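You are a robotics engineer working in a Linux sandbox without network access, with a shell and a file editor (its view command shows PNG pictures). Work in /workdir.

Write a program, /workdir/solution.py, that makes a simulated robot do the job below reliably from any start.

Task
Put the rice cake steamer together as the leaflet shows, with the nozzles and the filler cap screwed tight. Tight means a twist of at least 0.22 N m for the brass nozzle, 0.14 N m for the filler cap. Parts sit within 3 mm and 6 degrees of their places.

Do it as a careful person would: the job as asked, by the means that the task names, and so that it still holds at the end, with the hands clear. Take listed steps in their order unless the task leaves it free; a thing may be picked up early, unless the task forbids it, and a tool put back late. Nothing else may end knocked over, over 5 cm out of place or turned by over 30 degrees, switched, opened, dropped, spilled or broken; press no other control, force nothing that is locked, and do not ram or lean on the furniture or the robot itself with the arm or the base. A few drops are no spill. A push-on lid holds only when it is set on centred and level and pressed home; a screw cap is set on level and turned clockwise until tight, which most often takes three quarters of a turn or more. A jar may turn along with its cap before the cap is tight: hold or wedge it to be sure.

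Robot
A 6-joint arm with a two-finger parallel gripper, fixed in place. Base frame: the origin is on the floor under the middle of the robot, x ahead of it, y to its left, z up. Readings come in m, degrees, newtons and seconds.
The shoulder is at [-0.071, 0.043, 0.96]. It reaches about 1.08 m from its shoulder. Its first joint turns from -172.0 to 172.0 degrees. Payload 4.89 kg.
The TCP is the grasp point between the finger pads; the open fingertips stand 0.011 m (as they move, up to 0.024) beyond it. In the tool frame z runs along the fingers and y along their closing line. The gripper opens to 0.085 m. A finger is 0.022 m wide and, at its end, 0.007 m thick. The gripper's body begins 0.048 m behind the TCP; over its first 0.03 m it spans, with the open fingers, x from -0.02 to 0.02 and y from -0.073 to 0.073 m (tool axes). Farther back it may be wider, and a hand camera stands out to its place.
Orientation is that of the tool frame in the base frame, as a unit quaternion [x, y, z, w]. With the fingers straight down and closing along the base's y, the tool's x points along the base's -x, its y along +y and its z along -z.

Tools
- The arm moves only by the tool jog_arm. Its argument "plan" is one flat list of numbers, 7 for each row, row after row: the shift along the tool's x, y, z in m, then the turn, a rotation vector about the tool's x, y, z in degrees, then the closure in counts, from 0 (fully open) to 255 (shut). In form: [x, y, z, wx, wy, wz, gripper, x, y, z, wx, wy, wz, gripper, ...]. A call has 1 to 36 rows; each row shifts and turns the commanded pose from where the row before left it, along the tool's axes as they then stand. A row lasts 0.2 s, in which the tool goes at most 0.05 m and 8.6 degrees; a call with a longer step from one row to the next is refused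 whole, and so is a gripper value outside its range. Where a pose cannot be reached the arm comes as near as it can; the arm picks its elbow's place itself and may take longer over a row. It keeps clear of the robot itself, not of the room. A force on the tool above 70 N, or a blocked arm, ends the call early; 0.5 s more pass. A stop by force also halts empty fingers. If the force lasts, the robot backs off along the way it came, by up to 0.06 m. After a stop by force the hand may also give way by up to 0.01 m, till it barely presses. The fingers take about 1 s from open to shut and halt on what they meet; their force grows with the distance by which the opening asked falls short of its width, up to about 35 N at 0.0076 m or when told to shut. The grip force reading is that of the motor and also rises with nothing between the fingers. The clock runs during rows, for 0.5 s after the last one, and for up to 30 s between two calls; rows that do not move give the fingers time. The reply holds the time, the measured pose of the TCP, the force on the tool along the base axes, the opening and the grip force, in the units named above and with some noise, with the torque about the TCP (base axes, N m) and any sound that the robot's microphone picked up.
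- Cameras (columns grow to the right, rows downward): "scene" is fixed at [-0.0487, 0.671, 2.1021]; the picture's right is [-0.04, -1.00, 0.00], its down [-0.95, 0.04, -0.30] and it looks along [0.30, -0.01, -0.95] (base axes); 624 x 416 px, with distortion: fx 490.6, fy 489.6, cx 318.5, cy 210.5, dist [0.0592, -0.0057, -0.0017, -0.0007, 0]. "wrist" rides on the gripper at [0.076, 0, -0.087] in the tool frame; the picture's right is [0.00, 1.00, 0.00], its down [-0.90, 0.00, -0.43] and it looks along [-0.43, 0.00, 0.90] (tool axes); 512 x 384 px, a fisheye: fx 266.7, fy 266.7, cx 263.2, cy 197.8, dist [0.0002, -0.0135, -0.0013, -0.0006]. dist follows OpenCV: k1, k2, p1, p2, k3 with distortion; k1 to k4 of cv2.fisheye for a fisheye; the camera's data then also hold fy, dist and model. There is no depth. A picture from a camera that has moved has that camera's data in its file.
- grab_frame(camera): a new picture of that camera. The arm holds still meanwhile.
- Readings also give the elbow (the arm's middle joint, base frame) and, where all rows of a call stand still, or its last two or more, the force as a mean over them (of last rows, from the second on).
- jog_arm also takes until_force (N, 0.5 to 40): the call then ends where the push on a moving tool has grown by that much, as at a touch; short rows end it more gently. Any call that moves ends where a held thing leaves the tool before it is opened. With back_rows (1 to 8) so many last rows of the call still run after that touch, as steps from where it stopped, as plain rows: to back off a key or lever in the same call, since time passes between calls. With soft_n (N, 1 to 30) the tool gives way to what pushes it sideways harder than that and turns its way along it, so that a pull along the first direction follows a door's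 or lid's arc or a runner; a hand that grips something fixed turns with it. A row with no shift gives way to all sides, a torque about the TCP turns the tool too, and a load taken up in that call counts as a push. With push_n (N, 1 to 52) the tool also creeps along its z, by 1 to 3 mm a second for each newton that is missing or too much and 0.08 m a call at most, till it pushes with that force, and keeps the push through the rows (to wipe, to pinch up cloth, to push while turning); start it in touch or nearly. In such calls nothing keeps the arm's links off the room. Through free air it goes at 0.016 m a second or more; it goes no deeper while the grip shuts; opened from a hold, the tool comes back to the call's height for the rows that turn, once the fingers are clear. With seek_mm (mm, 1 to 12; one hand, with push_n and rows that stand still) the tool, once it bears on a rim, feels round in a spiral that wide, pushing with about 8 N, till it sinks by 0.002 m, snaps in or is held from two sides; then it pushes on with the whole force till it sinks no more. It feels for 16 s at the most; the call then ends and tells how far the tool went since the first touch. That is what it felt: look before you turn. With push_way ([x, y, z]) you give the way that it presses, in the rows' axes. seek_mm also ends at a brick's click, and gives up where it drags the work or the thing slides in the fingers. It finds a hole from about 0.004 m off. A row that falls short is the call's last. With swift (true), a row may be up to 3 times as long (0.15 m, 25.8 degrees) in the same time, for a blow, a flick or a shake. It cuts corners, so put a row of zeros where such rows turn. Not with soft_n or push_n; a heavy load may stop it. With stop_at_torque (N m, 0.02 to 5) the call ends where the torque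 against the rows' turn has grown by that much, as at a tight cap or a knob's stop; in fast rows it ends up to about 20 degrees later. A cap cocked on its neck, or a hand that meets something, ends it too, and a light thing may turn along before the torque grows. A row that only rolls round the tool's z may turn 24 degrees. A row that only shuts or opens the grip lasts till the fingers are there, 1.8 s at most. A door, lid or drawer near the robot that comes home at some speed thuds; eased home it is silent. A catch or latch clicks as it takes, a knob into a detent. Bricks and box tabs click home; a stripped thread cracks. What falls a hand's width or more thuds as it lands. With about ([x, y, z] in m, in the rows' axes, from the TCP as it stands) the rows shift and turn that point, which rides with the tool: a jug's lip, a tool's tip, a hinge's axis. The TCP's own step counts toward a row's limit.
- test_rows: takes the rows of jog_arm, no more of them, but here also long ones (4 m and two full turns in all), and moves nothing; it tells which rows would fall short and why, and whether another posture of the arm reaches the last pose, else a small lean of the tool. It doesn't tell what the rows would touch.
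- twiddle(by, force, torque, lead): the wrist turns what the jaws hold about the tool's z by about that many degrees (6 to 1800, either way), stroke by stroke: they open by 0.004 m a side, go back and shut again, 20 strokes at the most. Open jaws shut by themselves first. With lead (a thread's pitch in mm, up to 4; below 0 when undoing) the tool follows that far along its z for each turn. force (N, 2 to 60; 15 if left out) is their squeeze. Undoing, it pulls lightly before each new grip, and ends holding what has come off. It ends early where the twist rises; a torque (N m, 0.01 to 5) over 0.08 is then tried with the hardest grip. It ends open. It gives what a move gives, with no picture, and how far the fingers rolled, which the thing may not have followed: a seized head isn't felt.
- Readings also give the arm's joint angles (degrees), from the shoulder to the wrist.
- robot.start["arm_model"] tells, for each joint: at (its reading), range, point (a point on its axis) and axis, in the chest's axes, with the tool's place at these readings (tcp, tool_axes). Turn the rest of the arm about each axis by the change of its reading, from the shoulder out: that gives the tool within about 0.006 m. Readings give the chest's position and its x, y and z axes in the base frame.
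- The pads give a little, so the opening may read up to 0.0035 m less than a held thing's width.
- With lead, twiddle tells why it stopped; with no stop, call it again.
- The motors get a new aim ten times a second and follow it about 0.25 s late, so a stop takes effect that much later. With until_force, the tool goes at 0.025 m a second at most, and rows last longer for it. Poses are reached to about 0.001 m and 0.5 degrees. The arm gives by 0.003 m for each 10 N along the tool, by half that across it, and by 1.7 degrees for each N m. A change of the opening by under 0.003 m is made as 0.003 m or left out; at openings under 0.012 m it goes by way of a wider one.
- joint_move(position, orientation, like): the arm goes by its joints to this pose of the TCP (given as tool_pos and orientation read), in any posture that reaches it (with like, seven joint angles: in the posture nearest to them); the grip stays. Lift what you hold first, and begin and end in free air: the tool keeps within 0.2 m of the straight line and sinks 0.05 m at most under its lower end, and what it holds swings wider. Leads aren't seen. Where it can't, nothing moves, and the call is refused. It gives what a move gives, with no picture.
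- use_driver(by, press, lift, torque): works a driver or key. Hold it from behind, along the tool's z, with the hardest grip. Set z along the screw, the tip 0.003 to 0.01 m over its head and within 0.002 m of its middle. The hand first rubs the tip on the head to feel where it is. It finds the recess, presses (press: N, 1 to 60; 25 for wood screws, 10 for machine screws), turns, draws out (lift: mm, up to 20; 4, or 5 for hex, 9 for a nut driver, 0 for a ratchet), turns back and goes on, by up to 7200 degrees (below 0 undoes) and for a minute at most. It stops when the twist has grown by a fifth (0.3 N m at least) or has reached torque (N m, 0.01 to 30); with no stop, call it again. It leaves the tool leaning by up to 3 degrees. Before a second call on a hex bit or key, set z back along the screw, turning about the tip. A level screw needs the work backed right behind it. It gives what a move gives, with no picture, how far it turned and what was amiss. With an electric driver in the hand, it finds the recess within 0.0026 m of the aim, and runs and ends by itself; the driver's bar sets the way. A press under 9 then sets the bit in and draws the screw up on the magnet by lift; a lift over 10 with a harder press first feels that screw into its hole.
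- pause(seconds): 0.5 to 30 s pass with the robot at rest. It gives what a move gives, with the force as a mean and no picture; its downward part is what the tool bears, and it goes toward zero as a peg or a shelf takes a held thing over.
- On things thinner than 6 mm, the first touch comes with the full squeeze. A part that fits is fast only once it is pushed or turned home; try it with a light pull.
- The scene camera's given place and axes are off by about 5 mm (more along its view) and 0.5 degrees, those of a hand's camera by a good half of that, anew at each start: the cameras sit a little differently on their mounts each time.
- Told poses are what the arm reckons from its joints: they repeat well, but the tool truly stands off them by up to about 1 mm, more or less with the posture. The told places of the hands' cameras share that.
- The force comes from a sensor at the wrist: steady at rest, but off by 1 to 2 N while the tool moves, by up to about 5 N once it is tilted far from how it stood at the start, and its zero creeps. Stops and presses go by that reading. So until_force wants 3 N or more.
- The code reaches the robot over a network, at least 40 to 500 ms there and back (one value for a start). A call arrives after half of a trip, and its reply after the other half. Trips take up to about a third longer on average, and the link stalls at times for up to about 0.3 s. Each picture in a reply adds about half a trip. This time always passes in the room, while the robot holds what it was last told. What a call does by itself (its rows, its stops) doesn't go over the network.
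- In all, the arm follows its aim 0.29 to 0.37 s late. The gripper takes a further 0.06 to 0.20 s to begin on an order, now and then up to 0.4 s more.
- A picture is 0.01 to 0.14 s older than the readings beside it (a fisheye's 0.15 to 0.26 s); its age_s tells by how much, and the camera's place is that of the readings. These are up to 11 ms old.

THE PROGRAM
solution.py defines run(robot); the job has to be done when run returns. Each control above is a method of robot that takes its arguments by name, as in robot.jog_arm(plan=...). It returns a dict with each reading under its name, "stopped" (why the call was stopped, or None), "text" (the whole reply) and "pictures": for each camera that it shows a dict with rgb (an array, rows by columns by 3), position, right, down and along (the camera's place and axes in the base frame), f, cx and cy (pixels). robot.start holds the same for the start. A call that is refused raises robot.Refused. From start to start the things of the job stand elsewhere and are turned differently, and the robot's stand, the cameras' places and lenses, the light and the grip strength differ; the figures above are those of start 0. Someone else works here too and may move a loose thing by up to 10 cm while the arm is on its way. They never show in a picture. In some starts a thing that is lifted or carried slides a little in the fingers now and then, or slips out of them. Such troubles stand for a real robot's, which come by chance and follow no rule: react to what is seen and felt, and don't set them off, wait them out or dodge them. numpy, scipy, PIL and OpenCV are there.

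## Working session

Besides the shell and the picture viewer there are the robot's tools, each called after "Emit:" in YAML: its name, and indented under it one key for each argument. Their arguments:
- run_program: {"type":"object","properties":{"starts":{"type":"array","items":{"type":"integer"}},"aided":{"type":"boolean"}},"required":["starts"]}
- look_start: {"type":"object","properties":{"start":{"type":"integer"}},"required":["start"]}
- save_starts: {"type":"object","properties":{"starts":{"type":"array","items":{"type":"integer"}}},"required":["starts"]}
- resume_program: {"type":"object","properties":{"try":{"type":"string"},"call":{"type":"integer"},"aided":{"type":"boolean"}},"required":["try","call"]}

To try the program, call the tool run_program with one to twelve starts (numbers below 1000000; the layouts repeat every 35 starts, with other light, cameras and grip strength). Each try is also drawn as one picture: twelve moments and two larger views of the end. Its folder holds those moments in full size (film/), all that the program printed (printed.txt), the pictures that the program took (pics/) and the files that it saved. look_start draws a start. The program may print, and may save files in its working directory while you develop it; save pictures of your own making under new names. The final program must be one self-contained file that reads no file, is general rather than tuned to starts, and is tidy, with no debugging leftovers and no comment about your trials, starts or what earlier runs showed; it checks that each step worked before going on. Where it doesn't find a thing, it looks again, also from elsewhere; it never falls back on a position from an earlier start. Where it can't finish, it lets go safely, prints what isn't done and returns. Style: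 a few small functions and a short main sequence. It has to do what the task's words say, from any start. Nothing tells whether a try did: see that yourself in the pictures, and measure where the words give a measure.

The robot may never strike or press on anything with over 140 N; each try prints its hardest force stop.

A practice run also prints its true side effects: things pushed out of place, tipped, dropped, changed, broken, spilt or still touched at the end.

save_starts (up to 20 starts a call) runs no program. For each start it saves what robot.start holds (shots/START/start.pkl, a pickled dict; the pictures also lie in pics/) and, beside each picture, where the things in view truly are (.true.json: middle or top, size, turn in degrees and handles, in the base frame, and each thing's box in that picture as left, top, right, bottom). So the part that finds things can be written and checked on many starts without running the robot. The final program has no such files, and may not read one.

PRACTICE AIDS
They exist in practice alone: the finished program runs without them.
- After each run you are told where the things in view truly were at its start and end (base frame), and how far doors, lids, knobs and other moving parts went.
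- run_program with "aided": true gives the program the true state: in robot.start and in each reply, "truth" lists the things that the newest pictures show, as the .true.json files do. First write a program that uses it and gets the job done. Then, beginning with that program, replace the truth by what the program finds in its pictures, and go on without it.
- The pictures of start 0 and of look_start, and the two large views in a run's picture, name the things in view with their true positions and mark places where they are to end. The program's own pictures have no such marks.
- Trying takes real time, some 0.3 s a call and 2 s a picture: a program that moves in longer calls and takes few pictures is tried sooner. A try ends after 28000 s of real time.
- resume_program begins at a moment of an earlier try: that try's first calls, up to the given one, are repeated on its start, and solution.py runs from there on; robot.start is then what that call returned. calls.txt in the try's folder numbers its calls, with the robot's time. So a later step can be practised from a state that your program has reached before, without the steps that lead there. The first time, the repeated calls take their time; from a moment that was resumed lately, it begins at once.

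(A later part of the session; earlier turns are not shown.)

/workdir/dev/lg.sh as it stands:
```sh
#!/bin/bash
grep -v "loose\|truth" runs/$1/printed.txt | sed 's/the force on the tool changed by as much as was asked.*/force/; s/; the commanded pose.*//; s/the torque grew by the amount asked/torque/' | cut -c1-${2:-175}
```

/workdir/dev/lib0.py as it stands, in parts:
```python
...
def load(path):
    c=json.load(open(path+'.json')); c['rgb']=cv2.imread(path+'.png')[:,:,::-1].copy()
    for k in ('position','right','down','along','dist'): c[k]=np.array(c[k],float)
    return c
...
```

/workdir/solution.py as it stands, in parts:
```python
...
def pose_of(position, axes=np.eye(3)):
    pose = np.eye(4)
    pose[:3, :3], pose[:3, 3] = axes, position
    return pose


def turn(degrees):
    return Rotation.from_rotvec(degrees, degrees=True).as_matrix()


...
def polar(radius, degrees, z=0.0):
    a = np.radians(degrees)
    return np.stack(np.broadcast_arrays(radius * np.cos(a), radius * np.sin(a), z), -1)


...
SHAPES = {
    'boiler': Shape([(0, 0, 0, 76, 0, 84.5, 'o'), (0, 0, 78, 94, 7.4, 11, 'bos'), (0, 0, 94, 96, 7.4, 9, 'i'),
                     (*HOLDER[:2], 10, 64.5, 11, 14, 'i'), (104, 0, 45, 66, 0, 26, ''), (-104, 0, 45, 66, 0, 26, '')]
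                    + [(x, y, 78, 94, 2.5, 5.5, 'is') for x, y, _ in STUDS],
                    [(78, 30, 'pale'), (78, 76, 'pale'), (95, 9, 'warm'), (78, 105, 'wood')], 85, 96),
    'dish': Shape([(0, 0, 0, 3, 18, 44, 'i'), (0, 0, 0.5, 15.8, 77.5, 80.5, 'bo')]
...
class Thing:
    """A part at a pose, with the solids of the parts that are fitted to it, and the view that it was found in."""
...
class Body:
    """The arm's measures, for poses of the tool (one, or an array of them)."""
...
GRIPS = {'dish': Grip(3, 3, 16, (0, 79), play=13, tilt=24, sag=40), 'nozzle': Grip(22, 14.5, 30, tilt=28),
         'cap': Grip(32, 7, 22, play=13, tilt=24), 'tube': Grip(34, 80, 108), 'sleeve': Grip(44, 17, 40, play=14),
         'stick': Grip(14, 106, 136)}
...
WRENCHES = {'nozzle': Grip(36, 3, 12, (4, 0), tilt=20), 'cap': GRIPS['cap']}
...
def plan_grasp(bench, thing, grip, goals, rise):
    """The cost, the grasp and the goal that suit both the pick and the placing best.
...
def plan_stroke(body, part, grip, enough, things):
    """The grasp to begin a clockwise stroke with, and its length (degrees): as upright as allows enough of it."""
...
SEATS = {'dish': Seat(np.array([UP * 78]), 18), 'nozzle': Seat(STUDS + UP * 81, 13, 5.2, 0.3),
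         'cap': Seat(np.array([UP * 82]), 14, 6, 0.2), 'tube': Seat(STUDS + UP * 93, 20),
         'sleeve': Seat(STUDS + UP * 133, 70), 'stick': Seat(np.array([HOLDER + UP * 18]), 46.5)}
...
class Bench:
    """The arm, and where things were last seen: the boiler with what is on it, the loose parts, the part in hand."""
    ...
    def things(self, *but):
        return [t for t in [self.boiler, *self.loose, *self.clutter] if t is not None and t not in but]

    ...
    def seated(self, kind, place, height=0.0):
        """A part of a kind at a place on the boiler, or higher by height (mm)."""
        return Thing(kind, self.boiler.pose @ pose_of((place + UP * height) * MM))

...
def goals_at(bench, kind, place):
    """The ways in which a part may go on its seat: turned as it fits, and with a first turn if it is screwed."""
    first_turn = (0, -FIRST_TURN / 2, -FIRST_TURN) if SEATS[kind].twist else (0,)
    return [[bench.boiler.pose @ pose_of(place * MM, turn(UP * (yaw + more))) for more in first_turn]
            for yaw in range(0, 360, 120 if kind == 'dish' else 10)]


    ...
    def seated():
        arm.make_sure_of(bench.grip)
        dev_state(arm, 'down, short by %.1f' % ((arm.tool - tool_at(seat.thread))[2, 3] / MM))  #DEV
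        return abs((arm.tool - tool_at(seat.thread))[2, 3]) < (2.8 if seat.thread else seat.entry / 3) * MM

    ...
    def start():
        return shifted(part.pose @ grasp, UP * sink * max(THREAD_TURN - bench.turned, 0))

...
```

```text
                                                                                                                                                                                                                                                                                                                                                                                                                                                                                                                                                                                                                                                                                                                                                                                                                                                                                                                                                                                                                                                                                                                                                                                                                                                                                                                                                                                                                                                                                                                                                                                                                                                                                                                                                                                                                                                                                                                                                                                                                                                                                                                                                                                    
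twists 0.40 0.40 0.31 0.22 left 0 real 2569

start 179: the program ran to its end; ended at 840 s after 370 calls; force stops 0; side effects: none; picture: runs/020_start179/film.png
truly, at the start (base frame, m): steamer boiler middle [0.505, 0.639, 0.788], turned -117.0 degrees; drip dish middle [0.349, 0.851, 0.752], turned -21.0 degrees; bamboo tube middle [0.682, 0.477, 0.799], turned -46.0 degrees; rattan sleeve middle [0.619, 0.417, 0.764], turned -46.0 degrees; bamboo tube middle [0.715, 0.42, 0.799], turned -89.0 degrees; rattan sleeve middle [0.669, 0.365, 0.764], turned -46.0 degrees; bamboo tube middle [0.782, 0.373, 0.799], turned 34.0 degrees; rattan sleeve middle [0.719, 0.313, 0.764], turned -46.0 degrees; push stick middle [0.827, 0.448, 0.813], turned -46.0 degrees; brass nozzle middle [0.208, 0.81, 0.76], turned -46.0 degrees; brass nozzle middle [0.257, 0.76, 0.76], turned -46.0 degrees; brass nozzle middle [0.306, 0.71, 0.76], turned -46.0 degrees; filler cap middle [0.758, 0.52, 0.755], turned -46.0 degrees
truly, at the end (base frame, m): steamer boiler middle [0.506, 0.639, 0.788], turned -117.0 degrees; drip dish middle [0.504, 0.64, 0.826], turned 3.0 degrees; bamboo tube middle [0.458, 0.61, 0.888], turned -23.0 degrees; rattan sleeve middle [0.459, 0.61, 0.893], turned -23.0 degrees; bamboo tube middle [0.501, 0.694, 0.888], turned -66.0 degrees; rattan sleeve middle [0.551, 0.616, 0.893], turned -22.0 degrees; bamboo tube middle [0.551, 0.616, 0.888], turned 58.0 degrees; rattan sleeve middle [0.5, 0.695, 0.893], turned -13.0 degrees; push stick middle [0.602, 0.664, 0.827], turned -23.0 degrees; brass nozzle middle [0.552, 0.616, 0.837], turned -49.0 degrees; brass nozzle middle [0.5, 0.694, 0.837], turned -97.0 degrees; brass nozzle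 middle [0.458, 0.611, 0.837], turned 21.0 degrees; filler cap middle [0.503, 0.64, 0.833], turned -23.0 degrees; leaflet middle [0.717, 0.912, 0.873], turned -45.0 degrees; bamboo tube tray middle [0.728, 0.422, 0.752], turned -46.0 degrees; drip dish tray middle [0.321, 0.823, 0.747], turned -46.0 degrees
t
   down, short by 0.3 t=830.9 p=[602.2 662.2 889.4] F=[0.5 1.2 1.3] T=[-0.11 -0.06  0.  ] w=13.9 sq=32
    boiler boiler q 0.80 moved [-0.2 -0.3  0. ] turn [ 0.   0.  -0.1] lean 0.0  [v85]
    check stick q 0.97 moved [-0.5  1.1 -0.9] turn [-0.  -0.1 -0. ] lean 0.1 err [ 0.2 -0.1 -0.9] tilt 0 [v86]
== saved stick done call 368 t=834 real=2960 cpu=79
                                                                                                                                                                                                                                                                                                                                                                                                                                                                                                                                                                                                                                                                                                                                                                                                                                                                                                                                                                                                                                                                                                                                                                                                                                                                                                                                                                                                                                                                                                                                                                                                                                                                                                                                                                                                         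                                                                                                                                                                                                                                                                                                                                                                           
twists 0.42 0.36 0.44 0.23 left 0 real 2970

start 180: the program ran to its end; ended at 792 s after 376 calls; force stops 0; side effects: none; picture: runs/020_start180/film.png
truly, at the start (base frame, m): steamer boiler middle [0.578, 0.672, 0.788], turned -35.0 degrees; drip dish middle [0.387, 0.89, 0.752], turned -21.0 degrees; bamboo tube middle [0.723, 0.505, 0.799], turned -49.0 degrees; rattan sleeve middle [0.657, 0.448, 0.764], turned -49.0 degrees; bamboo tube middle [0.77, 0.451, 0.799], turned -9.0 degrees; rattan sleeve middle [0.704, 0.394, 0.764], turned -49.0 degrees; bamboo tube middle [0.804, 0.387, 0.799], turned 165.0 degrees; rattan sleeve middle [0.732, 0.323, 0.764], turned 79.0 degrees; push stick middle [0.867, 0.469, 0.813], turned -49.0 degrees; brass nozzle middle [0.245, 0.849, 0.76], turned -46.0 degrees; brass nozzle middle [0.28, 0.79, 0.76], turned -19.0 degrees; brass nozzle middle [0.343, 0.749, 0.76], turned -46.0 degrees; filler cap middle [0.801, 0.544, 0.755], turned -49.0 degrees
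truly, at the end (base frame, m): steamer boiler middle [0.578, 0.671, 0.788], turned -35.0 degrees; drip dish middle [0.578, 0.67, 0.826], turned -35.0 degrees; bamboo tube middle [0.523, 0.675, 0.888], turned -31.0 degrees; rattan sleeve middle [0.524, 0.674, 0.893], turned -34.0 degrees; bamboo tube middle [0.6, 0.62, 0.888], turned 5.0 degrees; rattan sleeve middle [0.609, 0.712, 0.893], turned -86.0 degrees; bamboo tube middle [0.609, 0.713, 0.888], turned 150.0 degrees; rattan sleeve middle [0.6, 0.62, 0.893], turned 104.0 degrees; push stick middle [0.569, 0.77, 0.827], turned -109.0 degrees; brass nozzle middle [0.523, 0.674, 0.837], turned -28.0 degrees; brass nozzle middle [0.608, 0.713, 0.837], turned -128.0 degrees; filler cap middle [0.577, 0.669, 0.833], turned 4.0 degrees; drip dish tray middle [0.358, 0.862, 0.747], turned -46.0 degrees; leaflet middle [0.877, 0.807, 0.873], turned -50.0 degrees
ool got
   down, short by 0.8 t=783.9 p=[562.9 768.9 892. ] F=[-0.3 -1.1  1.2] T=[ 0.12 -0.06  0.05] w=13.7 sq=29
    boiler boiler q 0.77 moved [-0.   0.1 -0. ] turn [0. 0. 0.] lean 0.0  [v85]
    check stick q 0.98 moved [ 1.   0.1 -1.5] turn [ 0.  0. -0.] lean 0.0 err [ 1.4  1.3 -1.6] tilt 0 [v86]
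== saved stick done call 374 t=787 real=2655 cpu=73
                                                                                                                                                                                                                                                                                                                                                                                                                                                                                                                                                                                                                                                                                                                                                                                                                                                                                                                                                                                                                                                                                                                                                                                                                                                                                                                                                                                                                                                                                                                                                                                                                                                                                                                                                                                                                                                                                                                                                                                                                                                                                                                                                                                    
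twists 0.40 0.45 0.38 0.24 left 0 real 2661

start 182: the program ran to its end; ended at 851 s after 390 calls; force stops 0; side effects: none; picture: runs/020_start182/film.png
truly, at the start (base frame, m): steamer boiler middle [0.648, 0.637, 0.788], turned -151.0 degrees; drip dish middle [0.422, 0.841, 0.752], turned -22.0 degrees; bamboo tube middle [0.751, 0.472, 0.799], turned -45.0 degrees; rattan sleeve middle [0.69, 0.41, 0.764], turned -45.0 degrees; bamboo tube middle [0.787, 0.414, 0.799], turned -124.0 degrees; rattan sleeve middle [0.741, 0.36, 0.764], turned -45.0 degrees; bamboo tube middle [0.817, 0.334, 0.799], turned -150.0 degrees; rattan sleeve middle [0.765, 0.292, 0.764], turned -162.0 degrees; push stick middle [0.898, 0.446, 0.813], turned -45.0 degrees; brass nozzle middle [0.28, 0.802, 0.76], turned -47.0 degrees; brass nozzle middle [0.328, 0.752, 0.76], turned -47.0 degrees; brass nozzle middle [0.376, 0.701, 0.76], turned -47.0 degrees; filler cap middle [0.827, 0.517, 0.755], turned -45.0 degrees
truly, at the end (base frame, m): steamer boiler middle [0.648, 0.638, 0.788], turned -151.0 degrees; drip dish middle [0.647, 0.641, 0.826], turned -31.0 degrees; bamboo tube middle [0.673, 0.594, 0.888], turned -37.0 degrees; rattan sleeve middle [0.675, 0.688, 0.893], turned -100.0 degrees; bamboo tube middle [0.594, 0.642, 0.888], turned -104.0 degrees; rattan sleeve middle [0.673, 0.594, 0.893], turned -47.0 degrees; bamboo tube middle [0.675, 0.687, 0.888], turned -176.0 degrees; rattan sleeve middle [0.593, 0.643, 0.893], turned -132.0 degrees; push stick middle [0.743, 0.603, 0.827], turned -16.0 degrees; brass nozzle middle [0.673, 0.593, 0.837], turned -76.0 degrees; brass nozzle middle [0.675, 0.686, 0.837], turned -123.0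 degrees; brass nozzle middle [0.593, 0.641, 0.837], turned -15.0 degrees; filler cap middle [0.647, 0.64, 0.833], turned -16.0 degrees; leaflet middle [0.862, 0.795, 0.873], turned -44.0 degrees; bamboo tube tray middle [0.799, 0.418, 0.752], turned -45.0 degrees
got
   down, short by -1.0 t=842.8 p=[743.7 599.8 889.8] F=[-1.5 -1.5  1.8] T=[ 0.14 -0.24 -0.08] w=13.7 sq=43
    boiler boiler q 0.83 moved [ 0.2 -0.5 -0. ] turn [0.  0.  0.1] lean 0.0  [v85]
    check stick q 0.92 moved [-0.3  0.8 -0.8] turn [ 0. -0. -0.] lean 0.0 err [-0.8  2.2 -0.7] tilt 0 [v86]
== saved stick done call 388 t=846 real=3117 cpu=86
                                                                                                                                                                                                                                                                                                                                                                                                                                                                                                                                                                                                                                                                                                                                                                                                                                                                                                                                                                                                                                                                                                                                                                                                                                                                                                                                                                                                                                                                                                                                                                                                                                                                                                                                                                                                                                                     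                                                                                                                                                                                                                                                                                                                               
twists 0.51 0.43 0.39 0.22 left 0 real 3127

start 184: the program ran to its end; ended at 752 s after 361 calls; force stops 0; side effects: none; picture: runs/020_start184/film.png
truly, at the start (base frame, m): steamer boiler middle [0.452, 0.707, 0.788], turned 75.0 degrees; drip dish middle [0.25, 0.944, 0.752], turned -8.0 degrees; bamboo tube middle [0.602, 0.544, 0.799], turned -41.0 degrees; rattan sleeve middle [0.546, 0.478, 0.764], turned -41.0 degrees; bamboo tube middle [0.657, 0.497, 0.799], turned -1.0 degrees; rattan sleeve middle [0.6, 0.431, 0.764], turned -41.0 degrees; bamboo tube middle [0.712, 0.45, 0.799], turned 39.0 degrees; rattan sleeve middle [0.655, 0.384, 0.764], turned -41.0 degrees; push stick middle [0.75, 0.529, 0.813], turned -41.0 degrees; brass nozzle middle [0.12, 0.874, 0.76], turned -33.0 degrees; brass nozzle middle [0.16, 0.817, 0.76], turned 11.0 degrees; brass nozzle middle [0.237, 0.797, 0.76], turned -33.0 degrees; filler cap middle [0.675, 0.594, 0.755], turned -41.0 degrees
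truly, at the end (base frame, m): steamer boiler middle [0.452, 0.707, 0.788], turned 75.0 degrees; drip dish middle [0.455, 0.706, 0.826], turned -45.0 degrees; bamboo tube middle [0.468, 0.654, 0.888], turned -26.0 degrees; rattan sleeve middle [0.468, 0.654, 0.893], turned -26.0 degrees; bamboo tube middle [0.493, 0.743, 0.888], turned 13.0 degrees; rattan sleeve middle [0.493, 0.744, 0.893], turned -47.0 degrees; bamboo tube middle [0.403, 0.72, 0.888], turned 74.0 degrees; rattan sleeve middle [0.402, 0.721, 0.893], turned -7.0 degrees; push stick middle [0.362, 0.664, 0.827], turned 27.0 degrees; brass nozzle middle [0.468, 0.654, 0.837], turned -85.0 degrees; brass nozzle middle [0.402, 0.721, 0.837], turned 14.0 degrees; brass nozzle middle [0.493, 0.744, 0.837], turned -136.0 degrees; filler cap middle [0.454, 0.706, 0.833], turned 0.0 degrees; drip dish tray middle [0.228, 0.911, 0.747], turned -33.0 degrees; bamboo tube tray middle [0.654, 0.494, 0.752], turned -41.0 degrees
ool got
   down, short by 1.9 t=743.5 p=[363.3 663.2 888. ] F=[0.  0.4 0.4] T=[-0.07  0.01 -0.01] w=13.7 sq=32
    boiler boiler q 0.85 moved [-0.2 -0.2  0. ] turn [0. 0. 0.] lean 0.0  [v85]
    check stick q 0.94 moved [ 0.5 -0.1 -1.2] turn [-0.   0.1  0. ] lean 0.1 err [ 0.4 -1.3 -1.1] tilt 0 [v86]
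== saved stick done call 359 t=747 real=2707 cpu=73
                                                                                                                                                                                                                                                                                                                                                                                                                                                                                                                                                                                                                                                                                                                                                                                                                                                                                                                                                                                                                                                                                                                                                                                                                                                                                                                                                                                                                                                                                                                                                                                                                                                                                                                                                                                                                                                                                                                                                                                                                                                                                                                                                                                    
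twists 0.47 0.51 0.34 0.24 left 0 real 2714

start 186: the program ran to its end; ended at 870 s after 385 calls; force stops 0; side effects: none; picture: runs/020_start186/film.png
truly, at the start (base frame, m): steamer boiler middle [0.535, 0.639, 0.788], turned -125.0 degrees; drip dish middle [0.32, 0.8, 0.752], turned -30.0 degrees; bamboo tube middle [0.653, 0.447, 0.799], turned -50.0 degrees; rattan sleeve middle [0.586, 0.391, 0.764], turned -50.0 degrees; bamboo tube middle [0.683, 0.369, 0.799], turned -150.0 degrees; rattan sleeve middle [0.633, 0.336, 0.764], turned -50.0 degrees; bamboo tube middle [0.733, 0.334, 0.799], turned 133.0 degrees; rattan sleeve middle [0.679, 0.28, 0.764], turned -50.0 degrees; push stick middle [0.797, 0.407, 0.813], turned -50.0 degrees; brass nozzle middle [0.174, 0.781, 0.76], turned -55.0 degrees; brass nozzle middle [0.214, 0.724, 0.76], turned -55.0 degrees; brass nozzle middle [0.255, 0.667, 0.76], turned -55.0 degrees; filler cap middle [0.732, 0.484, 0.755], turned -50.0 degrees
truly, at the end (base frame, m): steamer boiler middle [0.535, 0.638, 0.788], turned -126.0 degrees; drip dish middle [0.533, 0.64, 0.826], turned -6.0 degrees; bamboo tube middle [0.485, 0.617, 0.888], turned -31.0 degrees; rattan sleeve middle [0.539, 0.693, 0.893], turned -31.0 degrees; bamboo tube middle [0.539, 0.693, 0.888], turned -126.0 degrees; rattan sleeve middle [0.485, 0.617, 0.893], turned -15.0 degrees; bamboo tube middle [0.577, 0.608, 0.888], turned 153.0 degrees; rattan sleeve middle [0.576, 0.608, 0.893], turned -26.0 degrees; push stick middle [0.636, 0.646, 0.827], turned 4.0 degrees; brass nozzle middle [0.577, 0.608, 0.837], turned -77.0 degrees; brass nozzle middle [0.539, 0.693, 0.837], turned -118.0 degrees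; brass nozzle middle [0.484, 0.617, 0.837], turned -7.0 degrees; filler cap middle [0.533, 0.64, 0.833], turned -26.0 degrees; leaflet middle [0.686, 0.869, 0.873], turned -48.0 degrees; bamboo tube tray middle [0.695, 0.388, 0.752], turned -50.0 degrees; drip dish tray middle [0.288, 0.776, 0.747], turned -55.0 degrees
T=[0.02 0.03 0.02] w=13.5 sq=25
    boiler boiler q 0.90 moved [-0.   0.4 -0. ] turn [ 0.   0.  -0.3] lean 0.0  [v90]
    check stick q 0.99 moved [ 0.7 -0.4 -1.2] turn [0.1 0.1 0. ] lean 0.1 err [-0.4 -0.5 -1.7] tilt 0 [v91]
== saved stick done call 383 t=865 real=2871 cpu=92
                                                                                                                                                                                                                                                                                                                                                                                                                                                                                                                                                                                                                                                                                                                                                                                                                                                                                                                                                                                                                                                                                                                                                                                                                                                                                                                                                                                                                                                                                                                                                                                                                                                                                                                                                                                                                                                                       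                                                                                                                                                                                                                                                                                                             
twists 0.37 0.36 0.39 0.22 left 0 real 2882
t=238 the arm was stopped (stopped in row 5: the held thing left the tool; t

start 188: the program ran to its end; ended at 746 s after 349 calls; force stops 0; side effects: none; picture: runs/020_start188/film.png
truly, at the start (base frame, m): steamer boiler middle [0.502, 0.677, 0.788], turned -120.0 degrees; drip dish middle [0.338, 0.903, 0.752], turned -21.0 degrees; bamboo tube middle [0.643, 0.521, 0.799], turned -43.0 degrees; rattan sleeve middle [0.583, 0.457, 0.764], turned -43.0 degrees; bamboo tube middle [0.696, 0.471, 0.799], turned -3.0 degrees; rattan sleeve middle [0.636, 0.408, 0.764], turned -43.0 degrees; bamboo tube middle [0.748, 0.422, 0.799], turned 37.0 degrees; rattan sleeve middle [0.665, 0.337, 0.764], turned -102.0 degrees; push stick middle [0.79, 0.499, 0.813], turned -43.0 degrees; brass nozzle middle [0.196, 0.863, 0.76], turned -46.0 degrees; brass nozzle middle [0.219, 0.797, 0.76], turned -65.0 degrees; brass nozzle middle [0.293, 0.763, 0.76], turned -46.0 degrees; filler cap middle [0.718, 0.567, 0.755], turned -43.0 degrees
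truly, at the end (base frame, m): steamer boiler middle [0.502, 0.677, 0.788], turned -120.0 degrees; drip dish middle [0.501, 0.678, 0.826], turned 0.0 degrees; bamboo tube middle [0.5, 0.732, 0.888], turned -24.0 degrees; rattan sleeve middle [0.453, 0.652, 0.893], turned -34.0 degrees; bamboo tube middle [0.453, 0.652, 0.888], turned 16.0 degrees; rattan sleeve middle [0.546, 0.652, 0.893], turned -25.0 degrees; bamboo tube middle [0.546, 0.651, 0.888], turned 56.0 degrees; rattan sleeve middle [0.501, 0.732, 0.893], turned -83.0 degrees; push stick middle [0.6, 0.695, 0.827], turned -54.0 degrees; brass nozzle middle [0.547, 0.651, 0.837], turned -53.0 degrees; brass nozzle middle [0.5, 0.732, 0.837], turned -123.0 degrees; brass nozzle middle [0.453, 0.652, 0.837], turned 7.0 degrees; filler cap middle [0.5, 0.678, 0.833], turned 17.0 degrees; leaflet middle [0.757, 0.867, 0.873], turned -46.0 degrees; bamboo tube tray middle [0.692, 0.468, 0.752], turned -43.0 degrees; drip dish tray middle [0.309, 0.875, 0.747], turned -46.0 degrees
got
   down, short by -0.4 t=737.5 p=[599.7 692.8 889.1] F=[-0.6 -0.9 -0.2] T=[ 0.17 -0.13  0.03] w=13.7 sq=29
    boiler boiler q 0.81 moved [-0.1 -0.1 -0. ] turn [0. 0. 0.] lean 0.0  [v85]
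    check stick q 0.96 moved [ 0.1  0.2 -1.6] turn [ 0.1 -0.1  0. ] lean 0.1 err [ 0.6 -0.1 -2. ] tilt 0 [v86]
== saved stick done call 347 t=741 real=2539 cpu=77
                                                                                                                                                                                                                                                                                                                                                                                                                                                                                                                                                                                                                                                                                                                                                                                                                                                                                                                                                                                                                                                                                                                                                                                                                                                                                                                                                                                                                                                                                                                                                                                                                                                                                                                                                                                                                                                                                                                                                                                                                                                                                                                                                                                    
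twists 0.40 0.32 0.35 0.21 left 0 real 2547

start 189: the program ran to its end; ended at 738 s after 354 calls; force stops 0; side effects: none; picture: runs/020_start189/film.png
truly, at the start (base frame, m): steamer boiler middle [0.425, 0.666, 0.788], turned 114.0 degrees; drip dish middle [0.24, 0.891, 0.752], turned -20.0 degrees; bamboo tube middle [0.575, 0.507, 0.799], turned -45.0 degrees; rattan sleeve middle [0.513, 0.446, 0.764], turned -45.0 degrees; bamboo tube middle [0.626, 0.456, 0.799], turned -5.0 degrees; rattan sleeve middle [0.564, 0.395, 0.764], turned -45.0 degrees; bamboo tube middle [0.677, 0.405, 0.799], turned 35.0 degrees; rattan sleeve middle [0.627, 0.356, 0.764], turned -75.0 degrees; push stick middle [0.721, 0.481, 0.813], turned -45.0 degrees; brass nozzle middle [0.099, 0.849, 0.76], turned -45.0 degrees; brass nozzle middle [0.143, 0.78, 0.76], turned 23.0 degrees; brass nozzle middle [0.198, 0.75, 0.76], turned -45.0 degrees; filler cap middle [0.65, 0.552, 0.755], turned -45.0 degrees
truly, at the end (base frame, m): steamer boiler middle [0.425, 0.665, 0.788], turned 113.0 degrees; drip dish middle [0.426, 0.666, 0.826], turned -6.0 degrees; bamboo tube middle [0.471, 0.634, 0.888], turned -31.0 degrees; rattan sleeve middle [0.471, 0.634, 0.893], turned -31.0 degrees; bamboo tube middle [0.378, 0.645, 0.888], turned 18.0 degrees; rattan sleeve middle [0.378, 0.645, 0.893], turned -12.0 degrees; bamboo tube middle [0.434, 0.72, 0.888], turned 69.0 degrees; rattan sleeve middle [0.435, 0.719, 0.893], turned -42.0 degrees; push stick middle [0.381, 0.575, 0.827], turned -32.0 degrees; brass nozzle middle [0.433, 0.72, 0.837], turned -118.0 degrees; brass nozzle middle [0.377, 0.645, 0.837], turned 58.0 degrees; brass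 nozzle middle [0.47, 0.634, 0.837], turned -59.0 degrees; filler cap middle [0.427, 0.666, 0.833], turned 9.0 degrees; bamboo tube tray middle [0.622, 0.453, 0.752], turned -45.0 degrees; drip dish tray middle [0.212, 0.863, 0.747], turned -45.0 degrees; leaflet middle [0.717, 0.785, 0.873], turned -42.0 degrees
t
   down, short by 0.5 t=730.0 p=[382.3 574.3 888.3] F=[ 0.4  0.1 -0.1] T=[-0.04  0.04  0.02] w=14.0 sq=43
    boiler boiler q 0.85 moved [-0.4  0.  -0. ] turn [0.  0.  0.6] lean 0.0  [v86]
    check stick q 0.89 moved [-1.  -0.5 -0.4] turn [ 0.  -0.1  0. ] lean 0.1 err [ 0.1 -1.2 -0.6] tilt 0 [v87]
== saved stick done call 352 t=733 real=2522 cpu=80
                                                                                                                                                                                                                                                                                                                                                                                                                                                                                                                                                                                                                                                                                                                                                                                                                                                                                                                                                                                                                                                                                                                                                                                                                                                                                                                                                                                                                                                                                                                                                                                                                                                                                                                                                                                                   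                                                                                                                                                                                                                                                                                                                                                                                 
twists 0.36 0.50 0.43 0.22 left 0 real 2531

start 191: the program ran to its end; ended at 1025 s after 421 calls; force stops 0; side effects: none; picture: runs/020_start191/film.png
truly, at the start (base frame, m): steamer boiler middle [0.564, 0.752, 0.788], turned 123.0 degrees; drip dish middle [0.346, 0.926, 0.752], turned -20.0 degrees; bamboo tube middle [0.678, 0.552, 0.799], turned -40.0 degrees; rattan sleeve middle [0.622, 0.485, 0.764], turned -40.0 degrees; bamboo tube middle [0.733, 0.505, 0.799], turned 0.0 degrees; rattan sleeve middle [0.678, 0.439, 0.764], turned -40.0 degrees; bamboo tube middle [0.789, 0.459, 0.799], turned 40.0 degrees; rattan sleeve middle [0.733, 0.392, 0.764], turned -40.0 degrees; push stick middle [0.826, 0.539, 0.813], turned -40.0 degrees; brass nozzle middle [0.205, 0.884, 0.76], turned -45.0 degrees; brass nozzle middle [0.254, 0.834, 0.76], turned -45.0 degrees; brass nozzle middle [0.304, 0.785, 0.76], turned -45.0 degrees; filler cap middle [0.75, 0.603, 0.755], turned -40.0 degrees
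truly, at the end (base frame, m): steamer boiler middle [0.565, 0.753, 0.788], turned 123.0 degrees; drip dish middle [0.568, 0.754, 0.826], turned 2.0 degrees; bamboo tube middle [0.615, 0.729, 0.888], turned 13.0 degrees; rattan sleeve middle [0.521, 0.725, 0.893], turned 19.0 degrees; bamboo tube middle [0.522, 0.726, 0.888], turned 22.0 degrees; rattan sleeve middle [0.565, 0.808, 0.893], turned 28.0 degrees; bamboo tube middle [0.565, 0.808, 0.888], turned 47.0 degrees; rattan sleeve middle [0.615, 0.73, 0.893], turned 43.0 degrees; push stick middle [0.536, 0.656, 0.827], turned -8.0 degrees; brass nozzle middle [0.615, 0.729, 0.837], turned -179.0 degrees; brass nozzle middle [0.522, 0.725, 0.837], turned 7.0 degrees; filler cap middle [0.567, 0.754, 0.833], turned 25.0 degrees; bamboo tube tray middle [0.73, 0.502, 0.752], turned -40.0 degrees; leaflet middle [0.751, 0.931, 0.873], turned -44.0 degrees; drip dish tray middle [0.318, 0.898, 0.747], turned -45.0 degrees
.15 -0.04 -0.05] w=14.1 sq=37
    boiler boiler q 0.83 moved [-0.2 -0.6 -0. ] turn [0.  0.  0.1] lean 0.0  [v89]
    check stick q 0.92 moved [ 0.3  0.4 -0.7] turn [ 0.3  0.3 -0. ] lean 0.4 err [ 0.6  1.4 -0.5] tilt 0 [v90]
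== saved stick done call 419 t=1020 real=3710 cpu=126
                                                                                                                                                                                                                                                                                                                                                                                                                                                                                                                                                                                                                                                                                                                                                                                                                                                                                                                                                                                                                                                                                                                                                                                                                                                                                                                                                                                                                                                                                                                                                                                                                                                                                                                                                                                                                                                                                                                                                                                                                                                                                                                                                                                    
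twists 0.43 0.38 0.35 0.20 left 0 real 3720
t=688 the arm was stopped (stopped in row 5: the held thing left the tool; t

start 193: the program ran to its end; ended at 782 s after 404 calls; force stops 0; side effects: none; picture: runs/020_start193/film.png
truly, at the start (base frame, m): steamer boiler middle [0.451, 0.59, 0.788], turned 39.0 degrees; drip dish middle [0.291, 0.793, 0.752], turned -18.0 degrees; bamboo tube middle [0.628, 0.418, 0.799], turned -45.0 degrees; rattan sleeve middle [0.567, 0.356, 0.764], turned -45.0 degrees; bamboo tube middle [0.666, 0.365, 0.799], turned -133.0 degrees; rattan sleeve middle [0.618, 0.305, 0.764], turned -45.0 degrees; bamboo tube middle [0.73, 0.316, 0.799], turned 35.0 degrees; rattan sleeve middle [0.669, 0.254, 0.764], turned -45.0 degrees; push stick middle [0.775, 0.391, 0.813], turned -45.0 degrees; brass nozzle middle [0.152, 0.745, 0.76], turned -43.0 degrees; brass nozzle middle [0.203, 0.697, 0.76], turned -43.0 degrees; brass nozzle middle [0.255, 0.65, 0.76], turned -43.0 degrees; filler cap middle [0.704, 0.462, 0.755], turned -45.0 degrees
truly, at the end (base frame, m): steamer boiler middle [0.452, 0.59, 0.788], turned 39.0 degrees; drip dish middle [0.454, 0.588, 0.826], turned -81.0 degrees; bamboo tube middle [0.434, 0.539, 0.888], turned -26.0 degrees; rattan sleeve middle [0.506, 0.597, 0.893], turned -26.0 degrees; bamboo tube middle [0.419, 0.631, 0.888], turned -106.0 degrees; rattan sleeve middle [0.434, 0.539, 0.893], turned -16.0 degrees; bamboo tube middle [0.506, 0.597, 0.888], turned 64.0 degrees; rattan sleeve middle [0.42, 0.631, 0.893], turned -16.0 degrees; push stick middle [0.354, 0.608, 0.827], turned -6.0 degrees; brass nozzle middle [0.419, 0.631, 0.837], turned -63.0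 degrees; brass nozzle middle [0.506, 0.597, 0.837], turned -12.0 degrees; filler cap middle [0.453, 0.589, 0.833], turned -19.0 degrees; drip dish tray middle [0.264, 0.764, 0.747], turned -43.0 degrees; leaflet middle [0.58, 0.858, 0.873], turned -40.0 degrees
T=[-0.1  -0.08 -0.01] w=14.0 sq=21
    boiler boiler q 0.73 moved [-0.1  0.1  0. ] turn [0.  0.  0.1] lean 0.0  [v89]
    check stick q 0.87 moved [ 0.3 -0.4 -1. ] turn [0.  0.1 0. ] lean 0.1 err [ 0.1  0.1 -1.1] tilt 0 [v90]
== saved stick done call 402 t=777 real=2841 cpu=88
                                                                                                                                                                                                                                                                                                                                                                                                                                                                                                                                                                                                                                                                                                                                                                                                                                                                                                                                                                                                                                                                                                                                                                                                                                                                                                                                                                                                                                                                                                                                                                                                                                                                                                                                                                                                                                                                                                                                   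                                                                                                                                                                                                                                                 
twists 0.36 0.36 0.39 0.23 left 0 real 2847
t=112 the arm was stopped (stopped in row 5: the held thing left the tool; t
```

View /workdir/runs/020_start178/v087_check_stick.jpg

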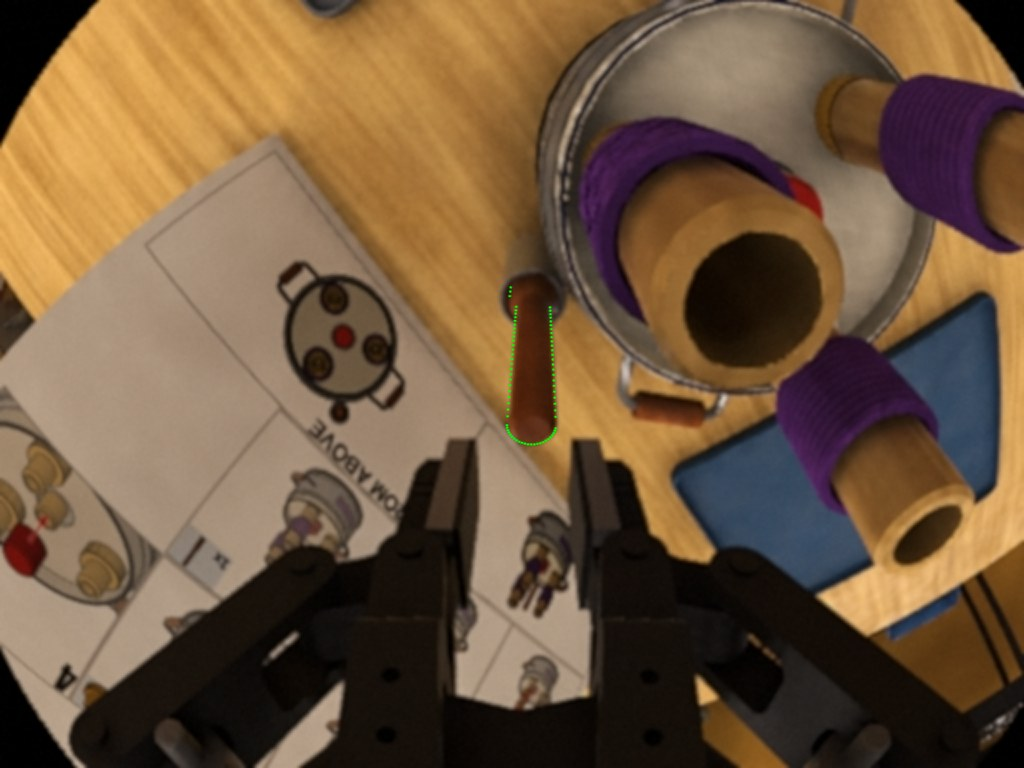

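View /workdir/runs/020_start191/film.png

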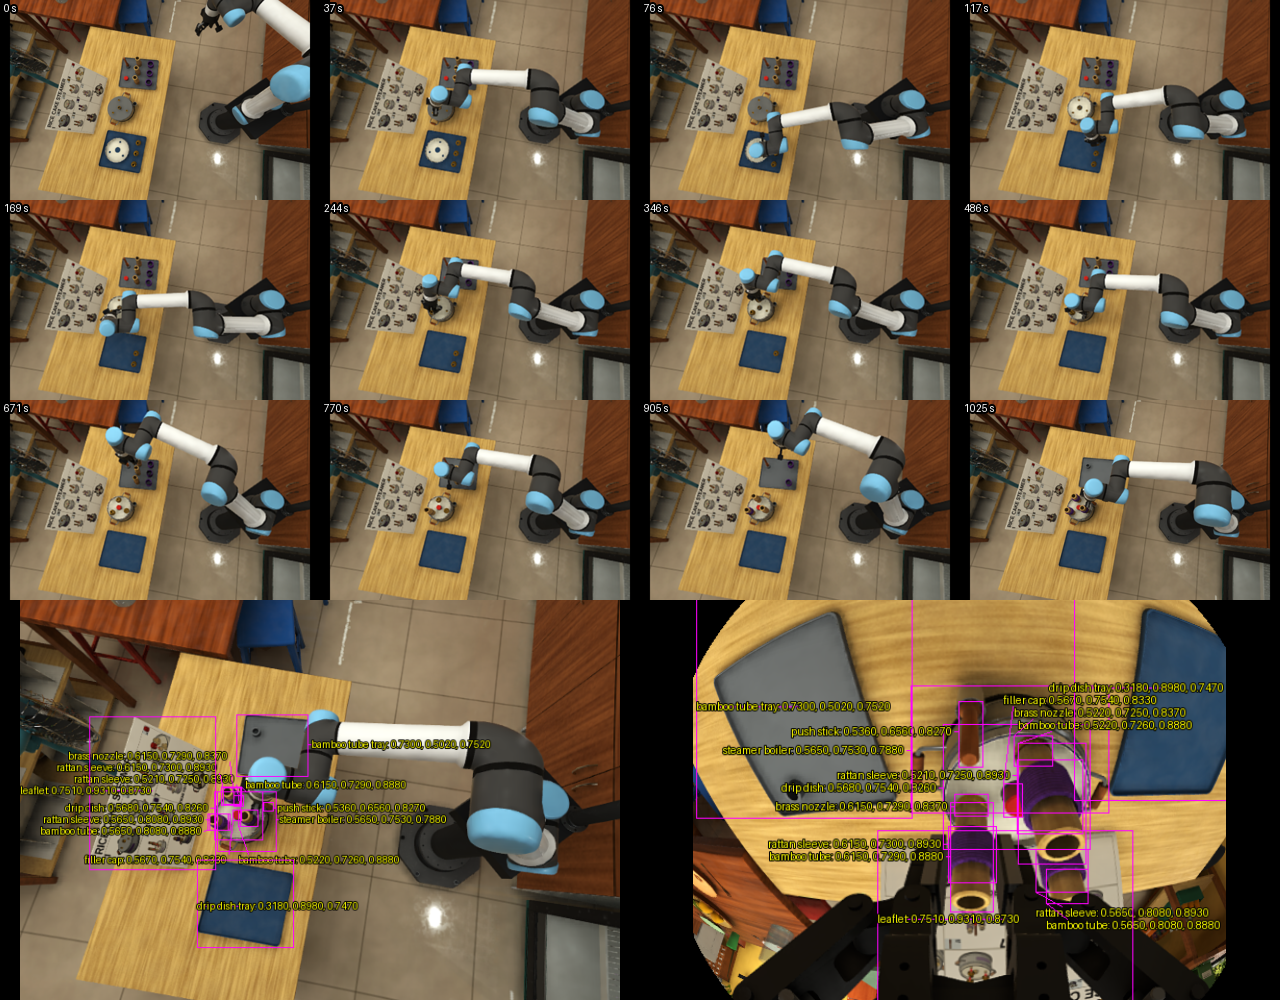

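```bash
cd /workdir && dev/lg.sh 020_start178 200 | tail -14 | cut -c1-200 | grep -v "^ *$"; for r in runs/020_*; do echo -n "$r: "; grep "short by" $r/printed.txt | awk '{printf "%s ", $4} END {print ""}'; done; grep -h "wrench" runs/020_*/printed.txt | awk '{printf "%d %d\n",$2,$4}' | sort | uniq -c; grep -h "   idle" runs/020_*/printed.txt | sed 's/   idle.*//' | awk '{print NF}' | sort -n | uniq -c
```

```text
    askew stick q 0.96 moved [-0.   0.4 -4.4] turn [-0.1 -0.3 -0. ] lean 0.3 err [-2.1  1.9 -4.3] tilt 0 [v82]
   shut t=672.9 p=[685.3 516.3 871.8] F=[-0.1 -0.3  0. ] T=[ 0.04 -0.01  0.03] w=14.0 sq=22
   0.60/0.65/0.99/0.97/ held stick q 0.99 moved [-1.3  0.8  1.9] turn [-0.6 -0.  -0. ] lean 0.5 err [-1.7  3.8 -2.7] tilt 1 [v83]
    boiler boiler q 0.81 moved [ 0.5 -0.6 -0. ] turn [0.  0.  0.1] lean 0.0  [v84]
   0.89/0.92/0.92/0.93/ held stick q 0.89 moved [-0.1 -0.7 -0.1] turn [-0.3  0.  -0. ] lean 0.0 err [-1.7  3.  -2. ] tilt 1 [v85]
   off [ 0.3  0.2 -0.4] [-0.   0.   0.1]
   t=689.8 stopped in row 20: force
   down, short by 3.6 t=689.8 p=[479.1 774.8 891.9] F=[-1.7  0.4  0.5] T=[-0.02  0.08  0.03] w=13.6 sq=21
    boiler boiler q 0.79 moved [-0.2 -0.  -0. ] turn [ 0.  0. -0.] lean 0.0  [v86]
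    check stick q 0.71 moved [-1.3  1.   0. ] turn [-0.  0. -0.] lean 0.0 err [-1.3  0.9  0.1] tilt 0 [v87]
== saved stick done call 355 t=693 real=2560 cpu=73
twists 0.40 0.40 0.31 0.22 left 0 real 2569
runs/020_start142: 0.9 0.1 0.7 0.9 -0.3 0.1 -0.1 -0.0 0.2 0.3 1.1 0.7 
runs/020_start176: 0.2 0.5 0.4 0.3 -0.7 0.1 -0.2 0.4 0.6 0.5 0.6 0.9 
runs/020_start178: 1.1 0.1 0.1 -0.3 0.2 -0.1 0.1 0.0 0.1 0.5 0.4 3.6 
runs/020_start179: -0.5 0.3 -0.8 -0.0 -0.8 -0.3 -0.4 0.0 0.1 0.1 0.2 0.3 
runs/020_start180: 0.3 5.6 0.4 0.6 0.3 -0.2 0.5 0.2 1.2 0.6 0.4 0.4 0.8 
runs/020_start182: 0.3 0.5 0.3 0.2 0.4 0.5 0.4 0.2 0.3 0.4 0.4 -1.0 
runs/020_start184: 0.0 0.5 0.6 0.3 4.6 -1.1 0.4 0.2 0.2 0.1 0.5 0.2 1.9 
runs/020_start186: -0.6 0.6 -0.0 1.7 -0.1 -0.3 0.1 0.5 0.2 -0.0 0.4 0.3 
runs/020_start188: -0.1 0.4 0.5 0.7 0.1 0.3 0.2 0.2 -0.0 0.0 -0.1 -0.4 
runs/020_start189: 0.2 0.3 0.4 0.5 0.1 0.7 0.2 0.2 1.3 0.7 0.5 0.5 
runs/020_start191: -0.4 1.3 0.8 0.6 0.2 0.1 0.6 0.4 0.7 0.6 0.5 1.3 
runs/020_start193: -0.1 0.4 0.8 1.1 -0.2 0.5 0.8 0.3 0.2 0.4 0.3 0.3 
      1 116 4
      1 24 20
      7 324 0
      4 328 0
      1 40 15
      1 48 15
      1 48 20
     31 52 0
      1 52 8
     19 1
      4 2
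      5 3
      3 4
      3 5
      3 6
      2 7
      3 8
      5 11
      1 14
```

```bash
cd /workdir && ls shots | tr '\n' ' '; cat > dev/t16.py <<'E'
import pickle,glob,json,numpy as np,sys,importlib.util,types
sp=importlib.util.spec_from_file_location('s','solution.py'); s=importlib.util.module_from_spec(sp); sys.modules['s']=s; sp.loader.exec_module(s)
for n in range(20):
    st=pickle.load(open(f'shots/{n}/start.pkl','rb'))
    b=s.Body(st)
    T=[t for f in glob.glob(f'shots/{n}/pics/*.true.json') for t in (lambda d: d if isinstance(d,list) else d.get('things',d))(json.load(open(f)))]
    d=lambda k:max([np.hypot(*(np.array(t['centre'])[:2]-b.base[:2])) for t in T if k in t['name'] and 'tray' not in t['name']] or [0])
    print(n,'base',b.base.round(3),'boiler %.3f dish %.3f stick %.3f cap %.3f tube %.3f nozzle %.3f'%tuple(map(d,('boiler','dish','stick','cap','tube','nozzle'))))
E
python3 dev/t16.py
```

```text
0 1 10 11 12 13 14 15 16 17 18 19 2 3 4 5 6 7 8 9 0 base [ 0.06 -0.    0.96] boiler 0.872 dish 0.987 stick 0.855 cap 0.855 tube 0.772 nozzle 0.918
1 base [0.06 0.   0.96] boiler 0.892 dish 1.001 stick 0.881 cap 0.885 tube 0.802 nozzle 0.943
2 base [0.06 0.   0.96] boiler 0.768 dish 0.854 stick 0.866 cap 0.843 tube 0.807 nozzle 0.746
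3 base [0.06 0.   0.96] boiler 0.792 dish 0.937 stick 0.811 cap 0.808 tube 0.724 nozzle 0.884
4 base [0.06 0.   0.96] boiler 0.779 dish 0.899 stick 0.888 cap 0.870 tube 0.812 nozzle 0.823
5 base [0.06 0.   0.96] boiler 0.848 dish 0.948 stick 0.933 cap 0.919 tube 0.841 nozzle 0.869
6 base [0.06 0.   0.96] boiler 0.814 dish 0.948 stick 0.851 cap 0.845 tube 0.785 nozzle 0.869
7 base [0.06 0.   0.96] boiler 0.867 dish 0.916 stick 0.949 cap 0.925 tube 0.837 nozzle 0.832
8 base [0.06 0.   0.96] boiler 0.726 dish 0.839 stick 0.778 cap 0.762 tube 0.706 nozzle 0.779
9 base [0.06 0.   0.96] boiler 0.808 dish 0.963 stick 0.870 cap 0.855 tube 0.792 nozzle 0.876
10 base [0.06 0.   0.96] boiler 0.836 dish 1.001 stick 0.937 cap 0.924 tube 0.857 nozzle 0.911
11 base [0.06 0.   0.96] boiler 0.796 dish 0.841 stick 0.842 cap 0.828 tube 0.751 nozzle 0.789
12 base [0.06 0.   0.96] boiler 0.834 dish 0.962 stick 0.936 cap 0.917 tube 0.863 nozzle 0.881
13 base [0.06 0.   0.96] boiler 0.808 dish 0.945 stick 0.884 cap 0.869 tube 0.807 nozzle 0.874
14 base [0.06 0.   0.96] boiler 0.760 dish 0.909 stick 0.817 cap 0.809 tube 0.738 nozzle 0.850
15 base [ 0.06 -0.    0.96] boiler 0.778 dish 0.922 stick 0.794 cap 0.782 tube 0.715 nozzle 0.857
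16 base [0.06 0.   0.96] boiler 0.906 dish 0.969 stick 0.937 cap 0.916 tube 0.861 nozzle 0.896
17 base [0.06 0.   0.96] boiler 0.884 dish 0.962 stick 0.871 cap 0.862 tube 0.781 nozzle 0.889
18 base [ 0.06 -0.    0.96] boiler 0.708 dish 0.826 stick 0.815 cap 0.793 tube 0.741 nozzle 0.751
19 base [0.06 0.   0.96] boiler 0.773 dish 0.916 stick 0.803 cap 0.794 tube 0.724 nozzle 0.801
```

```bash
cd /workdir && cat > dev/t17.py <<'E'
import pickle,glob,json,numpy as np,sys,importlib.util,types,time
sp=importlib.util.spec_from_file_location('s','solution.py'); s=importlib.util.module_from_spec(sp); sys.modules['s']=s; sp.loader.exec_module(s)
st=pickle.load(open('shots/16/start.pkl','rb'))
class R: start=st
s.dev_reply=lambda *a:None
def trial(dist,yaw,push):
    bench=s.Bench(R); b=bench.body; b.ground=0.744
    c=np.r_[b.base[:2],0.74]+s.polar(dist,56)
    bench.boiler=s.Thing('boiler',s.pose_of(c,s.turn(s.UP*yaw)))
    B=np.r_[b.base[:2],0.744]
    P={'dish':B+s.polar(0.97+push,73),'nozzle':B+s.polar(0.90+push,80),'cap':B+s.polar(0.92+push,41),'tube':B+s.polar(0.86+push,32),'sleeve':B+s.polar(0.78+push,30),'stick':B+s.polar(0.94+push,35)}
    out=[]
    for kind,seats in bench.open_seats.items():
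        seats.sort(key=lambda p: np.linalg.norm(bench.seated(kind,p).foot-b.base))
        while seats:
            x0,y0,z0=place=seats.pop()
            part=s.Thing(kind,s.pose_of(P[kind],s.turn(s.UP*yaw*7)))
            cost,grasp,goal=s.plan_grasp(bench,part,s.GRIPS[kind],s.goals_at(bench,kind,place),(s.SEATS[kind].entry+15)*s.MM)
            if not np.isfinite(cost): out.append(kind+':place')
            if s.SEATS[kind].thread:
                for tag,g,e in (('screw',s.GRIPS[kind],128),('wrench',s.WRENCHES[kind],48)):
                    try:
                        _,k=s.plan_stroke(b,bench.seated(kind,place),g,e,bench.things())
                        if k<(60 if tag=='screw' else 22): out.append('(%s %d)'%(tag,k))
                    except s.Trouble: out.append(kind+':'+tag)
            bench.boiler.fitted+=tuple((x+x0,y+y0,f+z0,t+z0,*r) for x,y,f,t,*r in s.SHAPES[kind].solids)
    return out
for dist,push in eval(sys.argv[1]):
    for yaw in range(0,360,int(sys.argv[2])):
        o=trial(dist,yaw,push)
        print(dist,push,yaw,*o,flush=True) if o else None
    print('done',dist,flush=True)
E
time (python3 dev/t17.py "[(0.90,0.0),(0.93,0.03)]" 25 > /tmp/a.txt & python3 dev/t17.py "[(0.915,0.02),(0.95,0.05)]" 25 > /tmp/b.txt; wait); cat /tmp/a.txt /tmp/b.txt
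```

```text
0.9 0.0 250 stick:place
0.9 0.0 275 stick:place
0.9 0.0 300 stick:place
done 0.9
0.93 0.03 0 nozzle:wrench
0.93 0.03 25 (wrench 20) (wrench 20)
0.93 0.03 50 nozzle:wrench
0.93 0.03 100 (wrench 20)
0.93 0.03 125 nozzle:wrench
0.93 0.03 150 (wrench 20) (wrench 20)
0.93 0.03 175 nozzle:wrench
0.93 0.03 225 nozzle:wrench stick:place
0.93 0.03 250 nozzle:wrench stick:place
0.93 0.03 275 nozzle:wrench stick:place
0.93 0.03 300 nozzle:wrench stick:place
0.93 0.03 350 nozzle:wrench
done 0.93
0.915 0.02 0 (wrench 20)
0.915 0.02 50 (wrench 20)
0.915 0.02 125 (wrench 20)
0.915 0.02 175 nozzle:wrench
0.915 0.02 225 stick:place
0.915 0.02 250 stick:place
0.915 0.02 275 stick:place
0.915 0.02 300 nozzle:wrench stick:place
0.915 0.02 350 nozzle:wrench
done 0.915
0.95 0.05 0 nozzle:wrench nozzle:wrench
0.95 0.05 25 nozzle:wrench nozzle:wrench
0.95 0.05 50 nozzle:wrench nozzle:wrench
0.95 0.05 75 nozzle:wrench nozzle:wrench
0.95 0.05 100 nozzle:wrench nozzle:wrench
0.95 0.05 125 nozzle:wrench nozzle:wrench
0.95 0.05 150 nozzle:wrench nozzle:wrench
0.95 0.05 175 nozzle:wrench nozzle:wrench
0.95 0.05 200 nozzle:wrench (wrench 20)
0.95 0.05 225 nozzle:wrench nozzle:wrench stick:place
0.95 0.05 250 nozzle:wrench nozzle:wrench stick:place
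0.95 0.05 275 nozzle:wrench nozzle:wrench stick:place
0.95 0.05 300 nozzle:wrench nozzle:wrench stick:place
0.95 0.05 325 (screw 56) nozzle:wrench
0.95 0.05 350 nozzle:wrench nozzle:wrench
done 0.95
real	1m13.896s
user	2m16.061s
sys	0m0.132s
```

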